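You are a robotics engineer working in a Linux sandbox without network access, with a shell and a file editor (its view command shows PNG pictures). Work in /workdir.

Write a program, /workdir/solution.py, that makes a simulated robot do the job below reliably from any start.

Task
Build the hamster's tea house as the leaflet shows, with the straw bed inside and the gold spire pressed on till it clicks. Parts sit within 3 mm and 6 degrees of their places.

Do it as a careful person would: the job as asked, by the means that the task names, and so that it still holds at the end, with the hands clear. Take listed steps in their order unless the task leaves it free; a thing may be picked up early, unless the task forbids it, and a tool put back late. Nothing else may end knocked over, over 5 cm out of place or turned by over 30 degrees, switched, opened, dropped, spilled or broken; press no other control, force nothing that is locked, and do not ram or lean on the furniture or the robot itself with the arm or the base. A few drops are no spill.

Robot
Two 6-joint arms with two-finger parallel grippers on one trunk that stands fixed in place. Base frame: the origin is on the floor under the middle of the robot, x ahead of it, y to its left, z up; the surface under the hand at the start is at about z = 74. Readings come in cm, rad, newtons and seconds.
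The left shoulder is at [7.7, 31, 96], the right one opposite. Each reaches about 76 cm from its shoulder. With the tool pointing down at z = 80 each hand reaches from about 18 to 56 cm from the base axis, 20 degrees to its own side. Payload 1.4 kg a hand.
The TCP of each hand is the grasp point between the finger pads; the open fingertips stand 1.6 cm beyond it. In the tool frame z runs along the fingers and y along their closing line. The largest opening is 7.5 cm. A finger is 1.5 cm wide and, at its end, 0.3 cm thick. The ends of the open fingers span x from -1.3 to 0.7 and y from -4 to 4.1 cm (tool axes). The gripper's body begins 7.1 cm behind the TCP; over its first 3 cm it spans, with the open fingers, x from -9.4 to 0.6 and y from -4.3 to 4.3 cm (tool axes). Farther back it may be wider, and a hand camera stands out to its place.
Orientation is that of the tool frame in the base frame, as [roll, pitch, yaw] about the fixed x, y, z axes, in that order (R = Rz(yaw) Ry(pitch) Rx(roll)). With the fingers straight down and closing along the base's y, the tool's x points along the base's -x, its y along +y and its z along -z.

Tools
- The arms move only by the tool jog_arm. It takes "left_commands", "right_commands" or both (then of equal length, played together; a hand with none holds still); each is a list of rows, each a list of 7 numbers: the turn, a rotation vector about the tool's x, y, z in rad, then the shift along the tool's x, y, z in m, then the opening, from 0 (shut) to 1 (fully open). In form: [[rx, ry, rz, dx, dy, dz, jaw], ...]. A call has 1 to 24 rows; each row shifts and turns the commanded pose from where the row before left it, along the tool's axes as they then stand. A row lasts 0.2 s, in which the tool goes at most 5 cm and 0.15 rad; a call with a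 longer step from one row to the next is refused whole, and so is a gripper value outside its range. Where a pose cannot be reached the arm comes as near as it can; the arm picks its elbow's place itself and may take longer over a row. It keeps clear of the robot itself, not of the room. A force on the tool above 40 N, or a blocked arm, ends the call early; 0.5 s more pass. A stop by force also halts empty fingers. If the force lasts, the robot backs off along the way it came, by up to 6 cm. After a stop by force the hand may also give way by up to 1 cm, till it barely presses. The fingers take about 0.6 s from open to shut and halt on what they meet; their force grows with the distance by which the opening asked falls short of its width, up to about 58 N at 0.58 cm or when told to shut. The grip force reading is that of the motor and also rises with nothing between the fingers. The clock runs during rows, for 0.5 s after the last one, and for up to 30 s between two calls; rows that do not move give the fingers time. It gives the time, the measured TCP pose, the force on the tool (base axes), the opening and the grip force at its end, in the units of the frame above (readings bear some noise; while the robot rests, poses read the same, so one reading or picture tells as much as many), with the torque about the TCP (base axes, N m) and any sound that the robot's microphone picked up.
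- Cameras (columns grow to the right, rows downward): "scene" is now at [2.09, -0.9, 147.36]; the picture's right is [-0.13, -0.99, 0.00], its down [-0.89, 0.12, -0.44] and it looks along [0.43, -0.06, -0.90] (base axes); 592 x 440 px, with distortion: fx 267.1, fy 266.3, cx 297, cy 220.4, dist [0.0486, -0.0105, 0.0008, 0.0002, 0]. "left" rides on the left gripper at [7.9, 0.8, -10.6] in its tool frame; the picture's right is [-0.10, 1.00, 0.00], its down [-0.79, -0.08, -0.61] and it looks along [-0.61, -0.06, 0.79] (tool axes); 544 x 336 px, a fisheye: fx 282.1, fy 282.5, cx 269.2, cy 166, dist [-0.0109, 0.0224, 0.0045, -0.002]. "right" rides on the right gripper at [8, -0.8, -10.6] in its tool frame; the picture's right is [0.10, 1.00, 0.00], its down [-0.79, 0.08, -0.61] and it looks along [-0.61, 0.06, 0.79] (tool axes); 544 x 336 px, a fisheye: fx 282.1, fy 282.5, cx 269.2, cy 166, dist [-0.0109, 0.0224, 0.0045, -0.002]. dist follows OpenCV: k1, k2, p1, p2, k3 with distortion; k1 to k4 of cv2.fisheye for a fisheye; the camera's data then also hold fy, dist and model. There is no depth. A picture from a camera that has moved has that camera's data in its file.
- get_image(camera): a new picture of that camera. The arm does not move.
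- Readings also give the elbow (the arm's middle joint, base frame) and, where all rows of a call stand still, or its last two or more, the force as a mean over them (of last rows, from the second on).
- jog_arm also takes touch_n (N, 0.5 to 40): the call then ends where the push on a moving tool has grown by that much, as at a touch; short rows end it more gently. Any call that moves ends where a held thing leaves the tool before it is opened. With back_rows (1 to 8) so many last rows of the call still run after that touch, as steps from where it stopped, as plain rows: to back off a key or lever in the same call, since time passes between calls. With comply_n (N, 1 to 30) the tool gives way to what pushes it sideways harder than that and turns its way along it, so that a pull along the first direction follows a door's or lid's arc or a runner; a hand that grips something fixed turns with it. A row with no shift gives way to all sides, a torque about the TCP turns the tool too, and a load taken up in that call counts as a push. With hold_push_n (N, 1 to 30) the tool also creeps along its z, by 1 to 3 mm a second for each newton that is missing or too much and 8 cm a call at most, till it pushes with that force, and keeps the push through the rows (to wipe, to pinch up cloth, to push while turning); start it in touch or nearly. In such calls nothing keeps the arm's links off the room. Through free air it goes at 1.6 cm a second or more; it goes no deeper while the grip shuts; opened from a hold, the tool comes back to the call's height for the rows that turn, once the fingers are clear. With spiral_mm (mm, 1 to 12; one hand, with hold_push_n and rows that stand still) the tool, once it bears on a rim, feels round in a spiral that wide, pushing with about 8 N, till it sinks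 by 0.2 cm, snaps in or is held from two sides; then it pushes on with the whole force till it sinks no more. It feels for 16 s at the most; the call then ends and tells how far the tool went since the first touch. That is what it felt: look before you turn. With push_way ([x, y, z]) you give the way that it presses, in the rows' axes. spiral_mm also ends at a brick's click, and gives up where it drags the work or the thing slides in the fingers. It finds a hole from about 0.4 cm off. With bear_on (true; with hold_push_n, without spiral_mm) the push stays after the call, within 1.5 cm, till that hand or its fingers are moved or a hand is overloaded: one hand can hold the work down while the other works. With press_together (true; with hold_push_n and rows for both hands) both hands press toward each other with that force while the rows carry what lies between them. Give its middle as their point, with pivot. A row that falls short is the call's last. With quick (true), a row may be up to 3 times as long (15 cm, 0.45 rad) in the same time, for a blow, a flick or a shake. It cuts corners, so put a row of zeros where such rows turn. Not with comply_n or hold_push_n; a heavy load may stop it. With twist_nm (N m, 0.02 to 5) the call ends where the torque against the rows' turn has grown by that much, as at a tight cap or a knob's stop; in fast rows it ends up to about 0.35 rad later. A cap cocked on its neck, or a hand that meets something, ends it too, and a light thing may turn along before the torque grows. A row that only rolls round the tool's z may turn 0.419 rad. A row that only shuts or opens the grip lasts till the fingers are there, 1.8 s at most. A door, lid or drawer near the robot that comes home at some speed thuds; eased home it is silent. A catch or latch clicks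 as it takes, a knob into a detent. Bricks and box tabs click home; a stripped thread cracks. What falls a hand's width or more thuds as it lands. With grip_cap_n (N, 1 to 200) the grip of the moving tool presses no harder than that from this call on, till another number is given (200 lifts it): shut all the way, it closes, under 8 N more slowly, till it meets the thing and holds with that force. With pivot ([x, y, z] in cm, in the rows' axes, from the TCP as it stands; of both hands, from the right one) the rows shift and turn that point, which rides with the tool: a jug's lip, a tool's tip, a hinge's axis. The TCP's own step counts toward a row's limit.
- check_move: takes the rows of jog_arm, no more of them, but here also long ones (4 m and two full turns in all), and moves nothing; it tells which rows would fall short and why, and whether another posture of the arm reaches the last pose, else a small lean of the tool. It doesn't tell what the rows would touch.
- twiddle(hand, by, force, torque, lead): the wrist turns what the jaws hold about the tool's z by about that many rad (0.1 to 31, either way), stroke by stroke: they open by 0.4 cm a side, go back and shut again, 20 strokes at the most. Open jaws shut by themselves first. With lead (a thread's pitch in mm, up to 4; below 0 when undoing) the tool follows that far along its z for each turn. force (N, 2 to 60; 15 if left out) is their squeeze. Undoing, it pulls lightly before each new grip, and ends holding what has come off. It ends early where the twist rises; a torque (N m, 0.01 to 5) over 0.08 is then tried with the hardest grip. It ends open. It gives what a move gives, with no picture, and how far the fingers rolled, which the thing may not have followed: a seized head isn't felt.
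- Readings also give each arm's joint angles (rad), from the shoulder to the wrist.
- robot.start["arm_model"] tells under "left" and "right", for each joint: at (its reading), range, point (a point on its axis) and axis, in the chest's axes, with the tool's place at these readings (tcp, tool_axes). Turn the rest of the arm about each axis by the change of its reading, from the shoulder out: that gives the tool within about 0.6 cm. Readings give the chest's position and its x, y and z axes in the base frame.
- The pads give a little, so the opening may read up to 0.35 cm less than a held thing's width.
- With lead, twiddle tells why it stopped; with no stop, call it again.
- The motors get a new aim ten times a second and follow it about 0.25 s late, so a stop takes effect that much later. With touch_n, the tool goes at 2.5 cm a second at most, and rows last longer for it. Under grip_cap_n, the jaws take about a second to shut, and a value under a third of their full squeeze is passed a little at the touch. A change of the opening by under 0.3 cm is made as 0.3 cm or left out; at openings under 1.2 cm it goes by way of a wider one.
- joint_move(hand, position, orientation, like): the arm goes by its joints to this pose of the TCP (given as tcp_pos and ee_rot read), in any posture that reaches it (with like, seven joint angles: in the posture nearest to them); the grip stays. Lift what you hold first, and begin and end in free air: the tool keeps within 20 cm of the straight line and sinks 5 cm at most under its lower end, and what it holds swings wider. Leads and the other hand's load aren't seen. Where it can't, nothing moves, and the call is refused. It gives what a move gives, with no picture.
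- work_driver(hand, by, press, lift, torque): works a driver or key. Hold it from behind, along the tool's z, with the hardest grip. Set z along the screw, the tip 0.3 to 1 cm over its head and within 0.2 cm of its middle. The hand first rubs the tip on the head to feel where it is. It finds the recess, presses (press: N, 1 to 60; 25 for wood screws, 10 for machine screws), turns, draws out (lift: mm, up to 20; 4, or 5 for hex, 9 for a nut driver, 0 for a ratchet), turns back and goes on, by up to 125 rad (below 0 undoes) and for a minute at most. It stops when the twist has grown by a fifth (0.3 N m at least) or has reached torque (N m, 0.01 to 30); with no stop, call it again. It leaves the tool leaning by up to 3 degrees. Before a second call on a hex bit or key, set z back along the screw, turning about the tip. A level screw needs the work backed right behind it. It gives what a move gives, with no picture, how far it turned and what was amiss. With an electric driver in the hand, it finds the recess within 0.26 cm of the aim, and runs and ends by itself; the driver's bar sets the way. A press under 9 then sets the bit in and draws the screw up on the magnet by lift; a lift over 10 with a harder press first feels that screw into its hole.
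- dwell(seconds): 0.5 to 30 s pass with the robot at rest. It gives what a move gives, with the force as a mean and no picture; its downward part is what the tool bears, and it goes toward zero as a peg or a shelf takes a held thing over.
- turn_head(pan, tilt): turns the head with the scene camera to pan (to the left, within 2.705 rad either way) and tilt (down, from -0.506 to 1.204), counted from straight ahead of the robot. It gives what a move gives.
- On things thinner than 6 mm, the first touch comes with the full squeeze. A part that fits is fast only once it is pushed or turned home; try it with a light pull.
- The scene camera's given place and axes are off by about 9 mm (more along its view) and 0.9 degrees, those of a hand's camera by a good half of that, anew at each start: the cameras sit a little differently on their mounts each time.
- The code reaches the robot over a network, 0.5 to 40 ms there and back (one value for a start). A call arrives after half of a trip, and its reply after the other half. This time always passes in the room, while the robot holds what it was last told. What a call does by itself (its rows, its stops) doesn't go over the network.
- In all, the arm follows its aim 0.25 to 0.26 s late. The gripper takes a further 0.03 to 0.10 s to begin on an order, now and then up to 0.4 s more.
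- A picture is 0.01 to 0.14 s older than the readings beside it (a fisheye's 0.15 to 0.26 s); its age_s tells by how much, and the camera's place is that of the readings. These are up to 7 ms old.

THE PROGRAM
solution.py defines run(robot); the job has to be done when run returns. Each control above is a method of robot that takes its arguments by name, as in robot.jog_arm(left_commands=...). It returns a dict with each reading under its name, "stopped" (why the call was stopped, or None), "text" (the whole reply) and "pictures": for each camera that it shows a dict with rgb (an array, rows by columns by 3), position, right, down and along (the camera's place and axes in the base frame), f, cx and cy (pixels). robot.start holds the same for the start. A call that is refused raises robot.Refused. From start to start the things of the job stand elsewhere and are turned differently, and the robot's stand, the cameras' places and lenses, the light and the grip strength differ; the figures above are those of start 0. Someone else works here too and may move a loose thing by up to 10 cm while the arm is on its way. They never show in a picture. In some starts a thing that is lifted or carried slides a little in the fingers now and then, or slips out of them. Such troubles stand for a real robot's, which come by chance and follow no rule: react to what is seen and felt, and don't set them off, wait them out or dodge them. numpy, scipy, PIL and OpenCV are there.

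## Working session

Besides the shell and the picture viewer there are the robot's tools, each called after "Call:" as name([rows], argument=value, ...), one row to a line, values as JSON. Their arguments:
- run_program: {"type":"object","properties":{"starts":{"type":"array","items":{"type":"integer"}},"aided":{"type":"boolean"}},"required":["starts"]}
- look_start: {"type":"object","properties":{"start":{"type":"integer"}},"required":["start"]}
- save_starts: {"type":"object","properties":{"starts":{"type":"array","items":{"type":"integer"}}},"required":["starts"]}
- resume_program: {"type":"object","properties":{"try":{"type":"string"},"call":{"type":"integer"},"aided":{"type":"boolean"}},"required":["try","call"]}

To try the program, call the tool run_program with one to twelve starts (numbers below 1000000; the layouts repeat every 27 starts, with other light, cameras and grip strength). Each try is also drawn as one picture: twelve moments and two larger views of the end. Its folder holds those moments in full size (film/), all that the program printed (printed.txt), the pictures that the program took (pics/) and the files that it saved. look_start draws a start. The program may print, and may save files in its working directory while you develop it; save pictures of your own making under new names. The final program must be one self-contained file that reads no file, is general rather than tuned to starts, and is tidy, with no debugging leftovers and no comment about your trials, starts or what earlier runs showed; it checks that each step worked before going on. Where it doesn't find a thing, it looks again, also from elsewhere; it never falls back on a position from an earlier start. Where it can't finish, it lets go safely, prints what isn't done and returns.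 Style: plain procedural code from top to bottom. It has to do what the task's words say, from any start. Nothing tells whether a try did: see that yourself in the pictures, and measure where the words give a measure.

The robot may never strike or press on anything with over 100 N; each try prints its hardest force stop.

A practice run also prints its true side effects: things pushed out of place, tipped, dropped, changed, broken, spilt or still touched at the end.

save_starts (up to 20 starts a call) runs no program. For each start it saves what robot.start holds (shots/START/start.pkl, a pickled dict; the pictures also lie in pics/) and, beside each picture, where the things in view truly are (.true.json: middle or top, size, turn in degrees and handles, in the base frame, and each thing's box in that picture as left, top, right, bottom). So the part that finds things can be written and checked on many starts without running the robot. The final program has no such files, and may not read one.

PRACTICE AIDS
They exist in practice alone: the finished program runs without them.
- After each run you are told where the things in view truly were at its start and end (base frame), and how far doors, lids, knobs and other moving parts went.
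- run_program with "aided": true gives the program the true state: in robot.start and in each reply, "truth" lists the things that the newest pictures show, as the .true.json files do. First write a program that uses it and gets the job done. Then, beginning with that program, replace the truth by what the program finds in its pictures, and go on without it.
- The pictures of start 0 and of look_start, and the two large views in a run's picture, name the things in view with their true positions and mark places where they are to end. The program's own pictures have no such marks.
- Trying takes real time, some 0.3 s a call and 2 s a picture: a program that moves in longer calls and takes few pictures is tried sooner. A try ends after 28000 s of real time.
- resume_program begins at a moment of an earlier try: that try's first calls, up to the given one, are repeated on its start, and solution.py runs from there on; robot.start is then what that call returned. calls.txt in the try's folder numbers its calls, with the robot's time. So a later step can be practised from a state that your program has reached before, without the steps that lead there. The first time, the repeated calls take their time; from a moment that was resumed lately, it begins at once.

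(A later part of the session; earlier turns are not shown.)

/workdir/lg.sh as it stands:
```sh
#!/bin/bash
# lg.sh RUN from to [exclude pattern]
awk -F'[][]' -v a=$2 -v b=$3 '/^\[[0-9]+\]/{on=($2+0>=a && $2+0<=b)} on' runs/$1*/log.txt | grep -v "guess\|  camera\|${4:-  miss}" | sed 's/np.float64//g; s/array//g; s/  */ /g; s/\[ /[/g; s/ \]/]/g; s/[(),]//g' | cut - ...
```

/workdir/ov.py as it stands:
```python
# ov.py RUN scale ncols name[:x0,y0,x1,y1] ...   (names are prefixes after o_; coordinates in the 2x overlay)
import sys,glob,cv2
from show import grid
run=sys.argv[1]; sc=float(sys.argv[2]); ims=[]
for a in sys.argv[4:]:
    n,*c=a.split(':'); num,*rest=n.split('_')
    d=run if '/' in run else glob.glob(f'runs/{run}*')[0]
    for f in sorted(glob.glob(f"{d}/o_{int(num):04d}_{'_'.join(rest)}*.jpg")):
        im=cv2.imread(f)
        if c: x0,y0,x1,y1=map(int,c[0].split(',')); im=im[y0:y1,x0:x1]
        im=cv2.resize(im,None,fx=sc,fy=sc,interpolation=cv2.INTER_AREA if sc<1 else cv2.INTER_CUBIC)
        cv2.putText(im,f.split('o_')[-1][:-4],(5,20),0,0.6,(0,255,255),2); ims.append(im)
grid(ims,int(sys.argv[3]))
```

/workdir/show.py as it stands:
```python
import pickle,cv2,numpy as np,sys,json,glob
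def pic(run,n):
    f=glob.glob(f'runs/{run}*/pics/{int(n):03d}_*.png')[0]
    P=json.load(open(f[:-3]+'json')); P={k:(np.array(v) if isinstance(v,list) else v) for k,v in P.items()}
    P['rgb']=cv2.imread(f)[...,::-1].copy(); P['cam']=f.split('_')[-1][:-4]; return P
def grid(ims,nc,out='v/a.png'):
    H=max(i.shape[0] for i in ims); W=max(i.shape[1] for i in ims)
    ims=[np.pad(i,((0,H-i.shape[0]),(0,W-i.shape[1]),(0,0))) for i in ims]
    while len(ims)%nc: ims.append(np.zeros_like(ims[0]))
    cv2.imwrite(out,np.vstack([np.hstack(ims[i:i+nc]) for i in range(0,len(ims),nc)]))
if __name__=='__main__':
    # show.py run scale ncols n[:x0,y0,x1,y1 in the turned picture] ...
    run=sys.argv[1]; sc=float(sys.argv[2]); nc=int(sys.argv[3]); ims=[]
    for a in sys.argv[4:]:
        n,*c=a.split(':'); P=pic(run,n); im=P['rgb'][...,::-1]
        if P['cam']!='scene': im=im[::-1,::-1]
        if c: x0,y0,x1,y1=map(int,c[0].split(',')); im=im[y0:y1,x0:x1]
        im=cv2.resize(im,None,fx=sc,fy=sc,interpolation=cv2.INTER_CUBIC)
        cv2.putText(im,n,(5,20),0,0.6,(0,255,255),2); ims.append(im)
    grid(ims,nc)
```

Call:
run_program(starts=[0,1,3,4])

```text
start 0: the program ran to its end; ended at 2564 s after 2169 calls; force stops 0; side effects: none; picture: runs/016_start0/film.png
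truly, at the start (base frame, cm): straw bed block middle [24.9, 9.9, 76.3], turned -11.0 degrees; grooved corner post middle [49.1, 14.0, 80.3], turned -90.0 degrees; grooved corner post middle [49.1, 19.8, 80.3], turned -90.0 degrees; grooved corner post middle [49.1, 25.6, 80.3], turned -90.0 degrees; grooved corner post middle [49.1, 31.4, 80.3], turned -90.0 degrees; paper-paned wall middle [42.5, 26.0, 79.2], turned -90.0 degrees; round-window wall middle [29.1, 18.5, 79.2], turned -90.0 degrees; round-window wall middle [29.1, 29.5, 79.2], turned -90.0 degrees; doorway wall middle [36.5, 17.5, 79.2], turned -90.0 degrees; wide lower roof middle [43.5, -24.0, 77.1], turned -90.0 degrees; red upper storey middle [24.6, -42.0, 77.5], turned 163.0 degrees; pointed top roof middle [26.8, -19.9, 78.2], turned 111.0 degrees; veranda railing middle [34.8, -36.5, 77.5], turned -90.0 degrees; veranda railing middle [29.3, -36.5, 77.5], turned -90.0 degrees; gold roof spire middle [51.9, -37.3, 76.4], turned -98.0 degrees; tea house floor middle [37.3, -4.0, 76.4], turned -90.0 degrees
truly, at the end (base frame, cm): straw bed block middle [38.9, -4.1, 77.5], turned -90.0 degrees; grooved corner post middle [34.7, -9.5, 80.5], turned 180.0 degrees; grooved corner post middle [43.1, 1.3, 80.5], turned -90.0 degrees; grooved corner post middle [34.7, 1.3, 80.5], turned -90.0 degrees; round-window wall middle [29.1, 18.5, 79.2], turned -90.0 degrees; round-window wall middle [29.1, 29.5, 79.2], turned -90.0 degrees; doorway wall middle [34.7, -4.1, 80.4], turned -90.0 degrees; wide lower roof middle [39.0, -4.1, 84.8], turned -90.0 degrees; red upper storey middle [39.0, -4.0, 86.4], turned -180.0 degrees; pointed top roof middle [39.1, -4.0, 89.9], turned 90.0 degrees;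 veranda railing middle [34.8, -36.5, 77.5], turned -90.0 degrees; veranda railing middle [29.3, -36.5, 77.5], turned -90.0 degrees; gold roof spire middle [56.1, -39.3, 74.6], turned -157.0 degrees; tea house floor middle [37.4, -4.1, 76.4], turned -90.0 degrees; tea house kit board middle [37.3, -4.0, 75.4], turned -90.0 degrees; tea house leaflet middle [67.5, 4.0, 87.3], turned -86.0 degrees
^^^^^^^^^^^^^^^^^^^^^^^^^^^^^^^^^^^^^^^^^^^^^^^^^^^^^^^^^^^^^^^^^^^^^^^^^^^
  File "solution.py", line 1866, in bring
    place(arm, seat, base if arrived else None)
    ~~~~~^^^^^^^^^^^^^^^^^^^^^^^^^^^^^^^^^^^^^^
  File "solution.py", line 1757, in place
    raise Trouble('the %s has not stayed in its place' % part['kind']['name'])
<run_path>.Trouble: the pointed roof has not stayed in its place

done [0, 1, 2, 3, 4, 7, 8, 11, 12]

start 1: the program ran to its end; ended at 1484 s after 1160 calls; force stops 0; side effects: none; picture: runs/016_start1/film.png
truly, at the start (base frame, cm): straw bed block middle [28.7, 34.6, 76.3], turned 100.0 degrees; grooved corner post middle [54.1, 19.0, 80.3], turned -90.0 degrees; grooved corner post middle [54.1, 24.8, 80.3], turned -90.0 degrees; grooved corner post middle [54.1, 30.6, 80.3], turned -90.0 degrees; grooved corner post middle [54.1, 36.4, 80.3], turned -90.0 degrees; paper-paned wall middle [47.5, 31.0, 79.2], turned -90.0 degrees; round-window wall middle [34.1, 23.5, 79.2], turned -90.0 degrees; round-window wall middle [34.1, 34.5, 79.2], turned -90.0 degrees; doorway wall middle [41.5, 22.5, 79.2], turned -90.0 degrees; wide lower roof middle [48.5, -19.0, 77.1], turned -90.0 degrees; red upper storey middle [47.3, -39.2, 77.1], turned 33.0 degrees; pointed top roof middle [32.3, -15.8, 78.2], turned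 -175.0 degrees; veranda railing middle [39.8, -31.5, 77.5], turned -90.0 degrees; veranda railing middle [34.3, -31.5, 77.5], turned -90.0 degrees; gold roof spire middle [29.8, -29.6, 76.4], turned 2.0 degrees
truly, at the end (base frame, cm): straw bed block middle [43.8, 0.9, 77.7], turned -92.0 degrees; grooved corner post middle [48.1, -4.4, 80.5], turned -90.0 degrees; grooved corner post middle [39.7, -4.4, 80.5], turned -90.0 degrees; grooved corner post middle [48.0, 6.4, 80.5], turned -90.0 degrees; grooved corner post middle [39.7, 6.5, 80.5], turned -90.0 degrees; round-window wall middle [34.1, 23.5, 79.2], turned -90.0 degrees; round-window wall middle [34.1, 34.5, 79.2], turned -90.0 degrees; doorway wall middle [39.7, 1.0, 80.4], turned -90.0 degrees; wide lower roof middle [43.8, 1.1, 84.9], turned -90.0 degrees; red upper storey middle [47.3, -39.3, 77.1], turned 32.0 degrees; pointed top roof middle [32.3, -15.8, 78.2], turned -175.0 degrees; veranda railing middle [39.8, -31.5, 77.5], turned -90.0 degrees; veranda railing middle [34.3, -31.5, 77.5], turned -90.0 degrees; gold roof spire middle [29.8, -29.9, 76.4], turned -87.0 degrees; tea house floor middle [42.3, 1.1, 76.4], turned -90.0 degrees; tea house kit board middle [42.3, 1.0, 75.4], turned -90.0 degrees
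^^^^^^^^^^^^^^^^^^^^^^^^^^^^^^^^^^^^^^^^^^^^^^^^^^^^^^^^^^^^^^^^^^^^^^^^^^^^^^
  File "solution.py", line 1866, in bring
    place(arm, seat, base if arrived else None)
    ~~~~~^^^^^^^^^^^^^^^^^^^^^^^^^^^^^^^^^^^^^^
  File "solution.py", line 1757, in place
    raise Trouble('the %s has not stayed in its place' % part['kind']['name'])
<run_path>.Trouble: the wide roof has not stayed in its place

done [0, 1, 2, 3, 4, 7, 8]

start 3: the program ran to its end; ended at 3125 s after 2174 calls; force stops 0; side effects: none; picture: runs/016_start3/film.png
truly, at the start (base frame, cm): straw bed block middle [31.1, 2.4, 75.8], turned -162.0 degrees; grooved corner post middle [59.1, 19.0, 80.3], turned -90.0 degrees; grooved corner post middle [59.1, 24.8, 80.3], turned -90.0 degrees; grooved corner post middle [59.1, 30.6, 80.3], turned -90.0 degrees; grooved corner post middle [59.1, 36.4, 80.3], turned -90.0 degrees; paper-paned wall middle [52.5, 31.0, 79.2], turned -90.0 degrees; round-window wall middle [39.1, 23.5, 79.2], turned -90.0 degrees; round-window wall middle [39.1, 34.5, 79.2], turned -90.0 degrees; doorway wall middle [46.5, 22.5, 79.2], turned -90.0 degrees; wide lower roof middle [53.5, -19.0, 77.1], turned -90.0 degrees; red upper storey middle [42.5, -40.0, 76.9], turned -72.0 degrees; pointed top roof middle [35.2, -17.4, 78.2], turned -180.0 degrees; veranda railing middle [44.8, -31.5, 77.5], turned -90.0 degrees; veranda railing middle [39.3, -31.5, 77.5], turned -90.0 degrees; gold roof spire middle [49.8, -31.5, 76.4], turned -72.0 degrees; tea house floor middle [47.3, 1.0, 76.4], turned -90.0 degrees
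truly, at the end (base frame, cm): straw bed block middle [48.8, 1.0, 77.5], turned 90.0 degrees; grooved corner post middle [53.1, -4.4, 80.5], turned -90.0 degrees; grooved corner post middle [44.7, -4.5, 80.5], turned -90.0 degrees; grooved corner post middle [53.1, 6.7, 80.6], turned -90.0 degrees; grooved corner post middle [44.7, 6.5, 80.5], turned -90.0 degrees; paper-paned wall middle [53.1, 1.0, 80.4], turned 90.0 degrees; round-window wall middle [39.4, 23.9, 79.3], turned -90.0 degrees; round-window wall middle [39.1, 34.5, 79.2], turned -90.0 degrees; doorway wall middle [44.7, 1.0, 80.4], turned -90.0 degrees; wide lower roof middle [49.2, 1.5, 85.4], turned -87.0 degrees; red upper storey middle [49.3, 1.7, 86.9], turned 3.0 degrees; pointed top roof middle [39.5, 14.7, 78.2], turned -16.0 degrees; veranda railing middle [44.8, -31.5, 77.5], turned -90.0 degrees; veranda railing middle [39.3, -31.5, 77.5], turned -90.0 degrees; gold roof spire middle [39.5, 14.7, 81.5], turned 23.0 degrees; tea house floor middle [47.4, 1.0, 76.4], turned -90.0 degrees
solution.py:882: RuntimeWarning: divide by zero encountered in scalar divide
  step *= min(1, 0.014 / step.max())
^^^^^^^^^^^^^^^^^^^^^^^^^^^^^^^^^^^^^^^^^^^^^^^^^^^
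  File "solution.py", line 1861, in bring
    arm, seat = pick(part, seats)
                ~~~~^^^^^^^^^^^^^
  File "solution.py", line 1585, in pick
    plan = approach(part, seats)
  File "solution.py", line 1560, in approach
    raise Trouble('the %s does not lie still' % part['kind']['name'])
<run_path>.Trouble: the spire does not lie still

done [0, 1, 2, 3, 4, 7, 8, 11, 12, 13]

start 4: the program ran to its end; ended at 2795 s after 1741 calls; force stops 1, the hardest at 41 N; side effects: none; picture: runs/016_start4/film.png
truly, at the start (base frame, cm): straw bed block middle [26.5, 7.8, 75.9], turned -4.0 degrees; grooved corner post middle [54.1, 29.0, 80.3], turned -90.0 degrees; grooved corner post middle [54.1, 34.8, 80.3], turned -90.0 degrees; grooved corner post middle [54.1, 40.6, 80.3], turned -90.0 degrees; grooved corner post middle [54.1, 46.4, 80.3], turned -90.0 degrees; paper-paned wall middle [47.5, 41.0, 79.2], turned -90.0 degrees; round-window wall middle [34.1, 33.5, 79.2], turned -90.0 degrees; round-window wall middle [34.1, 44.5, 79.2], turned -90.0 degrees; doorway wall middle [41.5, 32.5, 79.2], turned -90.0 degrees; wide lower roof middle [48.5, -9.0, 77.1], turned -90.0 degrees; red upper storey middle [45.8, -23.7, 77.5], turned 29.0 degrees; pointed top roof middle [32.2, -10.4, 78.2], turned 106.0 degrees; veranda railing middle [39.8, -21.5, 77.5], turned -90.0 degrees; veranda railing middle [34.3, -21.5, 77.5], turned -90.0 degrees; gold roof spire middle [52.7, -29.3, 74.6], turned 98.0 degrees; tea house floor middle [42.3, 11.0, 76.4], turned -90.0 degrees
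truly, at the end (base frame, cm): straw bed block middle [43.8, 10.9, 77.5], turned 90.0 degrees; grooved corner post middle [48.0, 5.6, 80.5], turned -90.0 degrees; grooved corner post middle [39.6, 5.6, 80.5], turned -90.0 degrees; grooved corner post middle [48.0, 16.7, 80.6], turned -90.0 degrees; grooved corner post middle [39.6, 16.7, 80.6], turned -90.0 degrees; paper-paned wall middle [48.0, 11.1, 80.4], turned 90.0 degrees; round-window wall middle [37.5, 37.6, 76.7], turned -85.0 degrees; round-window wall middle [34.1, 44.5, 79.2], turned -90.0 degrees; doorway wall middle [39.6, 11.1, 80.4], turned 90.0 degrees; wide lower roof middle [43.8, 11.8, 85.3], turned 90.0 degrees; red upper storey middle [43.8, 12.0, 86.9], turned 90.0 degrees; pointed top roof middle [36.5, 28.0, 78.4], turned -75.0 degrees; veranda railing middle [39.8, -21.5, 77.5], turned -90.0 degrees; veranda railing middle [34.3, -21.5, 77.5], turned -90.0 degrees; gold roof spire middle [36.5, 27.8, 81.6], turned 22.0 degrees; tea house floor middle [42.3, 11.0, 76.4], turned -90.0 degrees
^^^^^^^^^^^^^^^^^^^^^^^^^^^^^^^^^^^^^^^^^^^
  File "solution.py", line 1861, in bring
    arm, seat = pick(part, seats)
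                ~~~~^^^^^^^^^^^^^
  File "solution.py", line 1585, in pick
    plan = approach(part, seats)
  File "solution.py", line 1544, in approach
    raise Trouble('there is no way to grip the ' + part['kind']['name'])
<run_path>.Trouble: there is no way to grip the spire

done [0, 1, 2, 3, 4, 7, 8, 11, 12, 13]
```

```bash
cd /workdir; for s in 0 1 3 4; do echo "--- $s"; grep -h "TROUBLE\|=====\|STOP\|placed\|REFUSED" runs/016_start$s/log.txt | sed 's/np.float64//g; s/  */ /g; s/===== //; s/robot t.*real/real/' | cut -c1-110 | awk '{printf "%s | ", $0} END{print ""}' | cut -c1-3600; done
```

```text
--- 0
[22] surveyed real 37.75 cpu 6.97 | [27] step 0 bed real 47.45 cpu 10.09 | [36] STOP left None ["left hand out of reach, approached as far as the arm can: row 3 (row 3: the arm would me | [37] TROUBLE the arm was stopped | [121] placed 0.81 [-0.04 0.06 0.01 0.14 -1.77 0.21] | [121] step 1 post real 205.41 cpu 35.62 | [191] placed 0.69 [-0.03 0.03 0.03 -0.06 0.3 -0.03] | [191] step 2 post real 327.66 cpu 45.47 | [210] STOP right None ["right hand out of reach, approached as far as the arm can: row 9 (row 9: the arm would | [212] STOP right None ["right hand out of reach, approached as far as the arm can: row 1 (row 1: the arm would | [214] STOP right None ["right hand out of reach, approached as far as the arm can: row 1 (row 1: the arm would | [215] TROUBLE the right arm was stopped on its way | [253] placed 0.73 [-0.03 0.02 0. 0.18 0.15 0.41] | [253] step 3 post real 431.05 cpu 53.56 | [316] placed 0.70 [-0.05 0.03 0.01 0.28 0.24 0.19] | [316] step 4 post real 531.38 cpu 64.05 | [395] placed 0.73 [-0.02 0.02 0.02 0.16 0.11 0.27] | [395] step 7 wall real 673.99 cpu 82.14 | [453] placed 0.90 [ 0.02 0.02 -0.02 -0.06 0.16 0.47] | [453] step 8 wall real 825.41 cpu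 91.59 | [511] placed 0.84 [-0.02 -0. 0. -0.02 -0.37 0.34] | [511] step 11 wide roof real 954.78 cpu 101.14 | [579] placed 0.89 [-0.03 0.05 0.65 0.06 -0.07 0.17] | [579] TROUBLE the wide roof has not stayed in its place | [639] placed 0.90 [-0.01 0.07 0.16 0.55 -5.19 -0.15] | [639] step 12 storey real 1191.18 cpu 133.86 | [684] placed 0.97 [ 0.25 -0.16 0.37 -0.64 5.02 -0.17] | [684] TROUBLE the storey has not stayed in its place | [775] placed 0.86 [-0.14 0.13 0.31 -0.87 4.12 -0.57] | [775] TROUBLE the storey has not stayed in its place | [1065] placed 0.90 [ 0.37 -0.11 0.18 -0.28 3.81 0.44] | [1065] TROUBLE the storey has not stayed in its place | [1134] placed 0.92 [ 0.22 -0.12 0.27 -0.49 5.08 -0.05] | [1134] TROUBLE the storey has not stayed in its place | [1303] placed 0.93 [ 0.09 -0.02 0.32 -0.11 3.66 0.28] | [1303] TROUBLE the storey has not stayed in its place | [1430] placed 0.91 [ 0.16 -0.05 0.35 -0.38 5.3 0.44] | [1430] TROUBLE the storey has not stayed in its place | [1521] placed 0.93 [ 0.2 -0.07 0.37 -0.5 5.32 -0.24] | [1521] TROUBLE the storey has not stayed in its place | [1582] placed 0.89 [ 0.19 -0.01 -0.12 -0.95 -1.15 -0.27] | [1582] step 13 pointed roof real 3050.17 cpu 324.77 | [1631] placed 0.71 [ 0.17 -0.11 0.49 -0.31 9.11 -0.41] | [1631] TROUBLE the pointed roof has not stayed in its place | [1673] placed 0.69 [0.06 0.04 0.37 0.39 5.23 0.84] | [1673] TROUBLE the pointed roof has not stayed in its place | [1729] placed 0.80 [0.24 0.02 0.35 1.09 4.09 0.34] | [1729] TROUBLE the pointed roof has not stayed in its place | [1967] placed 0.86 [ 0.44 -0.19 0.45 1.72 5.54 -0.15] | [1967] TROUBLE the pointed roof has not stayed in its place | [2016] placed 0.75 [ 0.24 -0.05 0.28 0.51 5.26 0.24] | [2016] TROUBLE the pointed roof has not stayed in its place |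 [2074] placed 0.80 [ 0.21 -0.17 0.45 0.02 4.7 -0.45] | [2074] TROUBLE the pointed roof has not stayed in its place | [2116] placed 0.92 [ 0.28 -0.07 0.47 0.77 4.14 1.33] | [2116] TROUBLE the pointed roof has not stayed in its place | [2169] placed 0.80 [ 0.23 -0.17 0.47 0.18 5.7 0.41] | [2169] TROUBLE the pointed roof has not stayed in its place | [2169] end real 4480.34 cpu 438.01 | 
--- 1
[22] surveyed real 36.73 cpu 6.29 | [27] step 0 bed real 43.18 cpu 8.71 | [78] placed 0.54 [ 0.02 -0.13 0.27 -0.02 -0.03 1.37] | [78] TROUBLE the bed has not stayed in its place | [126] placed 0.66 [ 0.11 -0.17 0.3 0.11 0.21 -0.43] | [126] TROUBLE the bed has not stayed in its place | [138] TROUBLE the fingers have missed the bed | [158] TROUBLE the fingers have missed the bed | [218] placed 0.63 [ 0.05 0.16 -0.03 1.67 -2.04 1.02] | [218] step 1 post real 378.23 cpu 60.16 | [296] placed 0.64 [-0.04 -0.02 0.04 0.19 0.23 0.25] | [296] step 2 post real 504.86 cpu 70.28 | [360] placed 0.68 [-0.02 -0.02 0.04 0.2 0.37 0.31] | [360] step 3 post real 613.92 cpu 80.34 | [414] placed 0.68 [-0.04 -0.05 0.02 0.11 0.29 0. ] | [414] step 4 post real 721.26 cpu 88.18 | [461] placed 0.69 [-0.03 -0.02 -0.02 0.11 0.31 0.2 ] | [461] step 7 wall real 818.15 cpu 96.65 | [529] placed 0.91 [-0.02 0.01 -0.01 -0. -0.01 -0.04] | [529] step 8 wall real 987.88 cpu 106.25 | [635] placed 0.90 [-0.03 0. -0.05 0.14 -0.17 0.21] | [635] step 11 wide roof real 1193.02 cpu 121.24 | [779] placed 0.84 [ 0.02 -0.02 0.65 -0.03 0.06 0.1 ] | [779] TROUBLE the wide roof has not stayed in its place | [833] placed 0.81 [-0.03 -0.02 0.64 0.06 -0.01 -0.04] | [833] TROUBLE the wide roof has not stayed in its place | [884] placed 0.83 [ 0.07 -0.03 0.63 0.04 -0.03 -0.21] | [884] TROUBLE the wide roof has not stayed in its place | [921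] placed 0.87 [ 0.04 -0.01 0.65 0.09 0.09 0.01] | [921] TROUBLE the wide roof has not stayed in its place | [1016] placed 0.81 [ 0.02 -0.03 0.64 0.05 0.04 0.16] | [1016] TROUBLE the wide roof has not stayed in its place | [1069] placed 0.84 [-0.05 0.01 0.64 0.08 -0. -0.1 ] | [1069] TROUBLE the wide roof has not stayed in its place | [1110] placed 0.82 [-0.05 -0.07 0.64 -0.01 -0.06 -0.08] | [1110] TROUBLE the wide roof has not stayed in its place | [1160] placed 0.81 [ 0.01 -0.03 0.66 0.14 0.09 -0.09] | [1160] TROUBLE the wide roof has not stayed in its place | [1160] end real 2086.25 cpu 220.85 | 
--- 3
[22] surveyed real 38.39 cpu 6.86 | [40] step 0 bed real 67.60 cpu 13.95 | [128] placed 0.86 [ 0.09 -0.07 0.03 -0.26 -2.28 -0.3 ] | [128] step 1 post real 207.00 cpu 28.15 | [196] placed 0.68 [-0.07 0.01 0.04 0.11 0.18 0.29] | [196] step 2 post real 319.43 cpu 35.22 | [260] placed 0.63 [-0.05 -0.03 0.03 0.06 0.2 -0.04] | [260] step 3 post real 425.93 cpu 44.73 | [307] placed 0.65 [-0.01 -0.04 0.01 0.05 0.2 -0.32] | [307] step 4 post real 505.76 cpu 51.50 | [366] placed 0.64 [-0.04 0.01 0. 0.12 0.12 -0.07] | [366] step 7 wall real 607.93 cpu 63.34 | [441] placed 0.89 [-0.02 -0.01 -0. -0.01 -0.23 -0.24] | [441] step 8 wall real 810.15 cpu 72.63 | [551] placed 0.87 [ 0. -0. -0. 0.15 0.05 0.64] | [551] step 11 wide roof real 1049.77 cpu 87.67 | [680] placed 0.95 [-0.05 0. 0.67 -0. 0.07 -0.04] | [680] TROUBLE the wide roof has not stayed in its place | [803] placed 0.89 [-0.06 -0.04 0.66 0.08 0.11 -0.11] | [803] TROUBLE the wide roof has not stayed in its place | [857] placed 0.82 [-0.02 0.02 0.67 -0.07 -0.07 0.08] | [857] TROUBLE the wide roof has not stayed in its place | [909] placed 0.91 [ 0.02 -0.07 0.66 0.11 -0.15 -0.08] | [909] TROUBLE the wide roof has not stayed in its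 place | [946] placed 0.87 [-0.03 0.01 0.65 0.06 0.02 -0.19] | [946] TROUBLE the wide roof has not stayed in its place | [1055] placed 0.94 [ 0.03 0.04 0.66 0.04 0.04 -0.1 ] | [1055] TROUBLE the wide roof has not stayed in its place | [1116] placed 0.95 [ 0.04 -0.05 0.67 0.02 -0.16 -0.19] | [1116] TROUBLE the wide roof has not stayed in its place | [1287] placed 0.82 [-0.14 -0.04 0.18 4.71 -0.14 -0.58] | [1287] step 12 storey real 2319.16 cpu 251.65 | [1354] placed 0.88 [-0.02 0. -0.01 -0. -0.17 -0.03] | [1354] step 13 pointed roof real 2432.95 cpu 259.97 | [1410] placed 0.84 [ 0.06 -0.01 0.01 0.12 0.19 -0.8 ] | [1410] step 14 spire real 2517.97 cpu 268.51 | [1505] STOP left stopped in row 3 (left hand): the arm was blocked (hand on something outside); the commanded  | [1533] STOP left stopped in row 3 (left hand): the arm was blocked (hand on something outside); the commanded  | [1567] STOP left stopped in row 3 (left hand): the arm was blocked (hand on something outside); the commanded  | [1614] STOP left stopped in row 3 (left hand): the arm was blocked (hand on something outside); the commanded  | [1646] STOP left stopped in row 3 (left hand): the arm was blocked (hand on something outside); the commanded  | [1739] TROUBLE the spire does not go in | [1965] TROUBLE the spire does not go in | [1973] STOP left stopped in row 11 (left hand): the held thing left the tool; the commanded pose is now the me | [1974] TROUBLE the spire has slipped from the fingers | [2023] TROUBLE the spire does not lie still | [2056] TROUBLE the spire does not lie still | [2097] TROUBLE the spire does not lie still | [2137] TROUBLE the spire does not lie still | [2174] TROUBLE the spire does not lie still | [2174] end real 5084.49 cpu 789.74 | 
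--- 4
[22] surveyed real 37.29 cpu 6.63 | [27] step 0 bed real 46.84 cpu 9.43 | [87] placed 0.73 [-0.35 0.07 0.04 0. -2.12 1.1 ] | [87] TROUBLE the bed has not stayed in its place | [153] placed 0.85 [-0.05 0.09 0.05 0.69 -2.02 0.21] | [153] step 1 post real 273.43 cpu 40.70 | [211] placed 0.69 [-0.03 -0.01 0.05 0.31 0.29 0.13] | [211] step 2 post real 363.92 cpu 49.89 | [271] placed 0.70 [-0.03 0.01 0.03 0.26 0. 0.19] | [271] step 3 post real 471.13 cpu 58.02 | [383] placed 0.69 [-0. -0.03 0.01 0.19 0.37 0.02] | [383] step 4 post real 669.67 cpu 75.95 | [448] placed 0.72 [-0. -0.03 0.04 0.11 0.29 0.15] | [448] step 7 wall real 800.44 cpu 88.41 | [505] placed 0.79 [ 0.02 -0. 0.04 0.21 0.4 0.29] | [505] step 8 wall real 958.29 cpu 97.23 | [566] placed 0.87 [ 0.01 -0. 0.06 0.21 0.3 -0.02] | [566] step 11 wide roof real 1102.12 cpu 104.88 | [656] placed 0.78 [ 0.07 -0.01 0.67 0.13 -0.07 -0.01] | [656] TROUBLE the wide roof has not stayed in its place | [713] placed 0.85 [-0.02 0.05 0.63 0.19 -0.13 -0.04] | [713] TROUBLE the wide roof has not stayed in its place | [821] placed 0.80 [ 0.07 -0.02 0.63 0.06 -0.18 -0.05] | [821] TROUBLE the wide roof has not stayed in its place | [875] placed 0.84 [ 0.04 -0.03 0.09 4.76 -0.26 0.53] | [875] step 12 storey real 1628.94 cpu 167.10 | [939] placed 0.92 [ 0.95 0.05 -0.1 -3.97 -4.88 0.88] | [939] TROUBLE the storey has not stayed in its place | [994] placed 0.93 [-0.06 0.04 0.04 0.56 -0.51 0.54] | [994] step 13 pointed roof real 1869.74 cpu 203.41 | [1065] placed 0.81 [ 0.11 -0.06 -0.03 -0.52 -0.37 -0.04] | [1065] step 14 spire real 1993.11 cpu 215.35 | [1150] STOP left stopped in row 3 (left hand): the arm was blocked (hand on something outside); the commanded  | [1191] STOP left stopped in row 3 (left hand): the arm was blocked (hand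 on something outside); the commanded  | [1217] STOP left stopped in row 3 (left hand): the arm was blocked (hand on something outside); the commanded  | [1252] STOP left stopped in row 3 (left hand): the arm was blocked (hand on something outside); the commanded  | [1288] STOP left stopped in row 3 (left hand): the arm was blocked (hand on something outside); the commanded  | [1321] STOP left stopped in row 3 (left hand): the arm was blocked (hand on something outside); the commanded  | [1354] STOP left stopped in row 3 (left hand): the force on the tool passed its limit at 41 N (the readings ar | [1385] STOP left stopped in row 3 (left hand): the arm was blocked (hand on something outside); the commanded  | [1390] TROUBLE the spire does not go in | [1425] STOP left stopped in row 3 (left hand): the arm was blocked (hand on something outside); the commanded  | [1603] TROUBLE the spire does not go in | [1665] TROUBLE the spire does not lie still | [1665] TROUBLE there is no way to grip the spire | [1695] TROUBLE the spire does not lie still | [1695] TROUBLE there is no way to grip the spire | [1725] TROUBLE the spire does not lie still | [1741] TROUBLE there is no way to grip the spire | [1741] end real 5420.03 cpu 1432.22 | 
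```

```bash
cd /workdir && ./lg.sh 016_start3 1480 1535 "  miss\|widen\|follow" 150 | head -70; python3 - <<'EOF'
import pickle
for s in (3,4):
    rec=pickle.load(open(f'runs/016_start{s}/rec.pkl','rb'))
    seen=set()
    for n,name,k,r in rec:
        if isinstance(r,dict):
            for key in r:
                if key not in seen and n>1: print(s,n,key,str(r[key])[:100]) if 'left' not in key and 'right' not in key else None
                seen.add(key)
            t=r.get('text','')
            if any(w in t for w in ('ound','click','thud','heard')): print(s,n,[l for l in t.split('\n') if any(w in l for w in ('ound','click','thud','heard'))])
EOF
```

```text
[1482] look ['left' 0.82 [-0.01 -0.12 0.01 -0.09 -0.12 -0.09]]
[1482] part spire 0.85 [0.01 0. 0.01 -0.01 0.05 -0.] t [1.7 0.51 17.84] r [-5.6 1.5 31.3]
[1482] line up 4 [-0.02 0.14 -0.12 0.33 -0.55 0.07]
[1485] look ['left' 0.82 [0.01 0.02 -0.21 0.22 0.13 -0.]]
[1485] part spire 0.88 [0. -0. -0. 0.01 -0.14 -0.] t [1.66 0.68 17.49] r [-5.1 1.6 31.7]
[1485] line up 5 [0.01 -0.02 0.23 -0.09 -0.82 -0.31]
[1485] lower 1.12 [0. -0. -1.12 0.36 -0.43 -0.31] F [0.3 -0.8 0.7]
[1486] lower 1.12 [0. -0. -1.12 0.36 -0.43 -0.31] F [1.8 -1.8 0.4]
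[1487] lower 1.12 [-0. 0. -1.12 0.38 -0.41 -0.31] F [1.8 -1.8 0.9]
[1488] lower 0.83 [0. -0.02 -0.83 0.09 -0.63 -0.32] F [-1.9 0.6 -1.8]
[1489] lower 0.68 [0.01 -0.03 -0.68 -0.08 -0.74 -0.33] F [-0.9 0.7 -0.5]
[1490] lower 0.56 [-0.03 0.01 -0.56 -0.07 -0.73 -0.33] F [0.3 0.0 0.5]
[1491] lower 0.55 [-0.05 0.04 -0.55 0.01 -0.67 -0.33] F [-3.2 3.0 0.3]
[1492] lower 0.50 [-0.05 0.03 -0.5 -0.03 -0.7 -0.33] F [-2.2 2.3 0.8]
[1493] lower 0.44 [-0.05 0.03 -0.44 -0.09 -0.75 -0.33] F [-1.4 2.1 1.1]
[1494] lower 0.41 [-0.05 0.03 -0.41 -0.12 -0.78 -0.33] F [-1.8 1.7 1.6]
[1495] lower 0.07 [-0.04 0. -0.07 -0.49 -1. -0.35] F [-2.3 2.9 1.0]
[1496] lower 0.03 [-0.04 -0. -0.03 -0.53 -1.03 -0.35] F [-0.6 1.4 2.5]
[1498] look ['left' 0.85 [0.  0.04 0.06 -0.07 -0.07 0.03]]
[1498] part spire 0.88 [0. -0. -0.01 -0. -0.23 -0.] t [1.69 0.71 16.47] r [-4.2 2.1 31.7]
[1498] lowered 0.10 [-0.04 -0.03 -0.1 -0.34 -1.15 -0.36]
[1500] press 6 -0.12 [0.06 0.01 0.12 -0.2 -1.62 -0.24] F [0.0 0.1 8.6]
[1501] press 10 -0.31 [0.16 -0.1 0.31 -0.5 -1.87 -0.21] F [0.0 0.0 12.6]
[1502] press 14 -0.47 [0.21 -0.04 0.47 -0.62 -2.02 -0.12] F [-1.5 1.9 16.3]
[1503] press 18 -0.75 [0.32 -0.08 0.75 -0.77 -2.45 -0.04] F [-0.5 1.6 20.4]
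[1504] press 22 -1.25 [0.39 -0.11 1.25 -1.15 -2.95 -0.04] F [-2.3 2.4 23.5]
[1505] STOP left stopped in row 3 left hand: the arm was blocked hand on something outside; the commanded pose is now the measured one []
[1506] press 26 -0.54 [0.1 -0.2 0.54 -1.28 -1.52 -0.38] F [-0.9 0.9 0.3]
[1510] look ['left' 0.82 [0.04 -0.09 0.21 -0.14 -0.28 0.13]]
[1510] part spire 0.83 [0.09 -0.01 -0.02 0.01 -1.53 -0.04] t [1.58 0.9 17.86] r [-3.2 3.7 32.]
[1510] line up 0 [0.09 -0.25 -0.14 -1.33 -3.31 -0.52]
[1515] look ['left' 0.82 [-0.08 -0.11 -0.11 0.2  0.2  -0.22]]
[1515] part spire 0.81 [0. -0. -0. 0. -0.06 -0.] t [1.48 0.45 17.56] r [-4.9 1.4 30.8]
[1515] line up 1 [0.19 0.2 0.16 -0.35 -0.68 0.51]
[1520] look ['left' 0.83 [0.01 0.05 -0.19 0.18 0.12 0.11]]
[1520] part spire 0.81 [0. -0. -0.01 0.01 -0.14 -0.01] t [1.65 0.67 17.5] r [-4.6 0.3 31.7]
[1520] line up 2 [0.02 -0.01 0.22 -0.86 0.3 -0.39]
[1520] lower 1.13 [0. 0. -1.13 -0.4 0.69 -0.39] F [-0.2 -0.2 -1.2]
[1521] lower 0.90 [0.01 -0.01 -0.9 -0.6 0.52 -0.4] F [-1.0 -0.9 -1.3]
[1522] lower 0.61 [0.02 -0.02 -0.61 -0.87 0.3 -0.4] F [1.6 -0.2 -0.7]
[1523] lower 0.19 [0.12 0.02 -0.19 -1.04 -0.23 -0.37] F [-2.5 3.8 0.1]
[1524] lower -0.08 [0.12 -0.02 0.08 -1.53 -0.21 -0.44] F [-4.7 7.2 0.7]
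[1526] look ['left' 0.78 [0.05 -0.01 0.13 -0.08 -0.2  -0.04]]
[1526] part spire 0.83 [-0. -0. -0. 0. -0. -0.] t [1.59 0.67 16.43] r [-3.4 0.7 31.7]
[1526] lowered 0.06 [0.07 0. -0.06 -1.42 0.02 -0.41]
[1528] press 6 -0.20 [0.19 0.13 0.2 -1.07 -0.71 -0.12] F [1.2 0.6 8.6]
[1529] press 10 -0.41 [0.26 0.12 0.41 -1.18 -1.1 -0.08] F [2.4 -0.3 12.8]
[1530] press 14 -0.71 [0.33 0.04 0.71 -1.3 -1.21 -0.07] F [2.0 -2.2 18.5]
[1531] press 18 -0.93 [0.43 -0.04 0.93 -1.5 -1.52 -0.05] F [0.6 -0.4 20.9]
[1532] press 22 -1.13 [0.5 -0. 1.13 -1.48 -1.79 0.02] F [0.5 -0.7 25.1]
[1533] STOP left stopped in row 3 left hand: the arm was blocked hand on something outside; the commanded pose is now the measured one []
[1534] press 26 -0.40 [0.2 -0.1 0.4 -1.65 -0.27 -0.34] F [-2.4 1.4 1.8]
3 9 taken 
3 1504 heard snap
3 1504 ['heard: snap']
3 1505 stops so far 1
4 9 taken 
4 1145 heard snap
4 1145 ['heard: snap']
4 1150 stops so far 1
```

View /workdir/runs/016_start1/film.png

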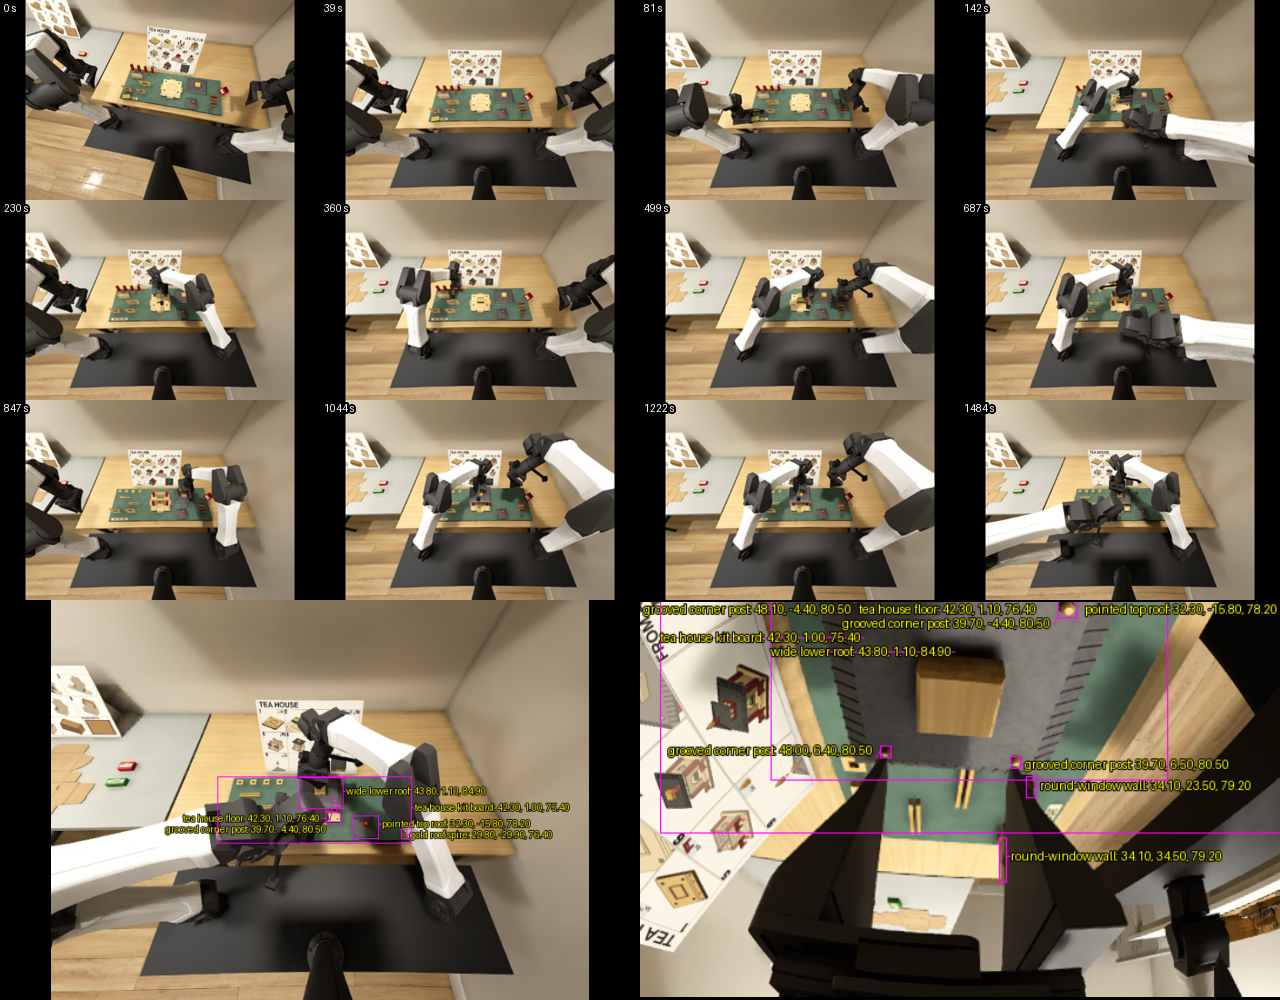

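```bash
cd /workdir && ./lg.sh 016_start1 27 80 "  miss\|widen\|follow" 150 | head -70; python3 ov.py 016_start1 0.6 2 75 78
```

```text
[27] look ['right' 0.87 [0.48 -0.14 0.16 0.46 -0.56 -0.27]]
[27] find spire 0.88 t [-13.98 -30.73 1.05] r [-3.6 107.6 2.7]
[27] hemmed in spire False
[27] hemmed in storey False
[27] hemmed in pointed roof False
[27] ===== step 0 bed robot t 45.10 real 43.18 cpu 8.71
[27] plan left 1.70 open 6.60 lean 0.04 t [-14.43 33.47 2.1] r [-137. 116.6 0.] to t [1.5 0. 1.2] r [0. 0. 180.] 0.3 0
[31] look ['left' 0.91 [-0.64 -0.38 0.43 0.13 -0.28 0.27]]
[31] part bed 0.69 [0.83 0.2 -0.03 0.03 1.01 1.63] t [-13.61 33.67 -0.03] r [0.2 1. 10.8]
[31] find bed 0.76 t [-13.62 33.68 -0.04] r [0.3 1.2 10.8]
[31] plan left 3.93 open 5.20 lean 7.96 t [-13.91 35.48 2.21] r [-135.2 112. 10.5] to t [1.5 0. 1.2] r [0. 0. 180.] 0.3 0
[35] look ['left' 0.86 [0.24 0.07 0.1  0.18 -0.41 -0.03]]
[35] part bed 0.62 [-0.09 0.09 -0.26 2.99 1.82 0.03] t [-13.72 33.8 -0.3] r [3.4 2.8 10.9]
[38] look ['left' 0.82 [-0.22 -0.1  -0.16 -0.15 0.33 -0.05]]
[38] part bed 0.70 [0.03 0.18 -0.21 0.83 -1.98 -0.34] t [-13.67 33.99 -0.51] r [4.1 0.7 10.6]
[43] grasp miss [0.05 0. 0.04 0. 0. 0.]
[44] gap 4.32 force 16.40
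[47] watch t [-20.1 -6.9 16.55] r [-18. 136.4 7.]
[51] look ['left' 0.95 [-0.01 0.16 0.02 0.41 0.36 -0.1] 'right' 0.79 [-0.23 -0.83 -0.48 -0.84 -0.38 0.7]]
[51] part bed 0.65 [0.16 -0.04 -0.04 -0.37 0.95 0.72] t [1.7 0.39 4.1] r [0.8 1.7 -179.9]
[51] line up 0 [-0.04 -0.52 -2.15 -1.48 0. -0.07]
[58] look ['left' 0.97 [-0.01 0.11 -0.03 0.17 0.14 0.03] 'right' 0.78 [0.01 -0.02 -0.02 -0.03 -0.01 -0.01]]
[58] part bed 0.57 [0. -0.01 0.03 -0.09 0.43 0.12] t [1.58 0.02 2.08] r [-0.3 -0.7 179.9]
[58] line up 1 [0.07 -0.15 -0.13 -0.85 -0.29 0.14]
[63] look ['left' 0.97 [-0.07 0.06 -0.03 0.13 0.16 -0.01] 'right' 0.79 [0.01 -0.  0.  0.01 -0.01 -0.01]]
[63] part bed 0.61 [-0. -0.01 0.01 -0.1 0.2 0.12] t [1.62 -0.09 2.03] r [-0.6 -0.6 179.7]
[63] line up 2 [0.04 -0.05 -0.08 -0.79 -0.11 0.27]
[63] lower 0.83 [-0.12 0.09 -0.83 -0.38 0.36 0.27] F [2.6 -3.1 -1.0]
[64] lower 0.75 [0.08 -0.05 -0.75 -0.69 -0.07 0.07] F [-0.5 0.2 -0.8]
[65] lower 0.56 [-0.16 0.15 -0.56 -0.22 0.48 0.07] F [2.8 -2.7 0.6]
[66] lower 0.56 [-0.03 0.06 -0.56 -0.42 0.21 0.06] F [0.5 -0.2 0.0]
[67] lower 0.29 [0.15 -0.08 -0.29 -0.76 -0.27 0.07] F [-3.2 2.8 -0.4]
[68] lower 0.16 [-0.04 0.04 -0.16 -0.52 0.18 0.04] F [-2.3 0.5 -1.3]
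[69] lower -0.18 [0.07 -0.06 0.18 -0.8 -0.15 0.05] F [-1.9 0.1 0.7]
[72] look ['left' 0.91 [0.07 -0.02 0.03 -0.01 -0.14 0.03] 'right' 0.77 [-0.01 -0.  -0.02 -0.03 0.04 0.06]]
[72] part bed 0.59 [0. -0. 0.03 -0.07 0.46 0.09] t [1.49 0.05 1.04] r [-0.1 -2. 179.9]
[72] lowered -0.16 [0.01 -0.05 0.16 -1.27 0.04 0.09]
[78] look ['left' 0.88 [0.13 -0.08 0.22 -0.2  -0.25 0.05] 'right' 0.78 [0.02 -0.02 -0.  -0.05 -0.04 -0.03]]
[78] part bed 0.54 [-0.02 0.13 -0.27 0.02 0.03 -1.37] t [1.48 0.13 0.93] r [0.1 -0. 178.6]
[78] placed 0.54 [0.02 -0.13 0.27 -0.02 -0.03 1.37]
[78] TROUBLE the bed has not stayed in its place
[78] plan left 1.35 open 6.60 lean 0.04 t [1.48 0.13 3.33] r [-128.8 -125.7 0.] to t [1.5 0. 1.2] r [0. 0. 180.] 0.3 0
```

View /workdir/v/a.png

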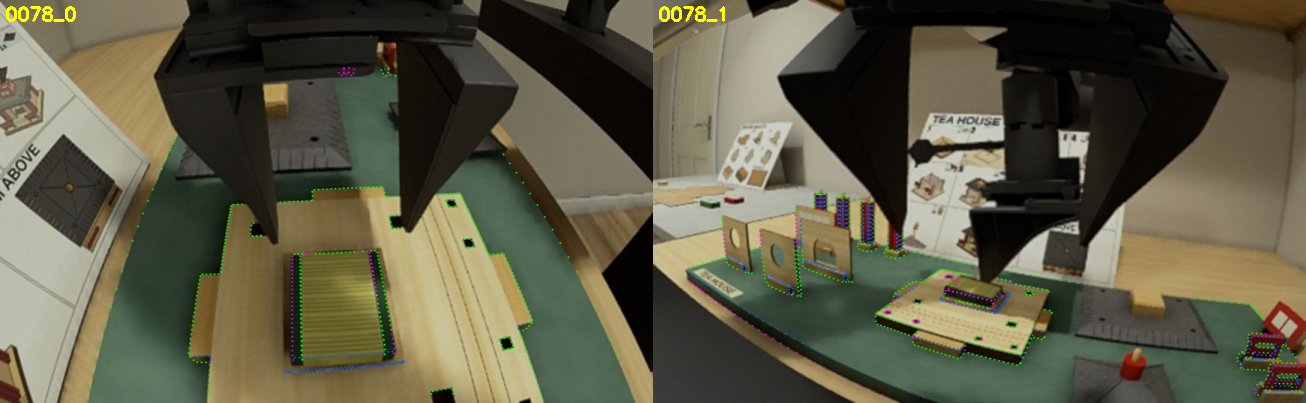

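```bash
cd /workdir && python3 ov.py 016_start1 0.9 2 78_0:250,150,850,650 78_1:250,50,850,550 35_0:250,150,850,650 51_1:250,50,850,550 && cp v/a.png v/b.png
```

```text
(no output)
```

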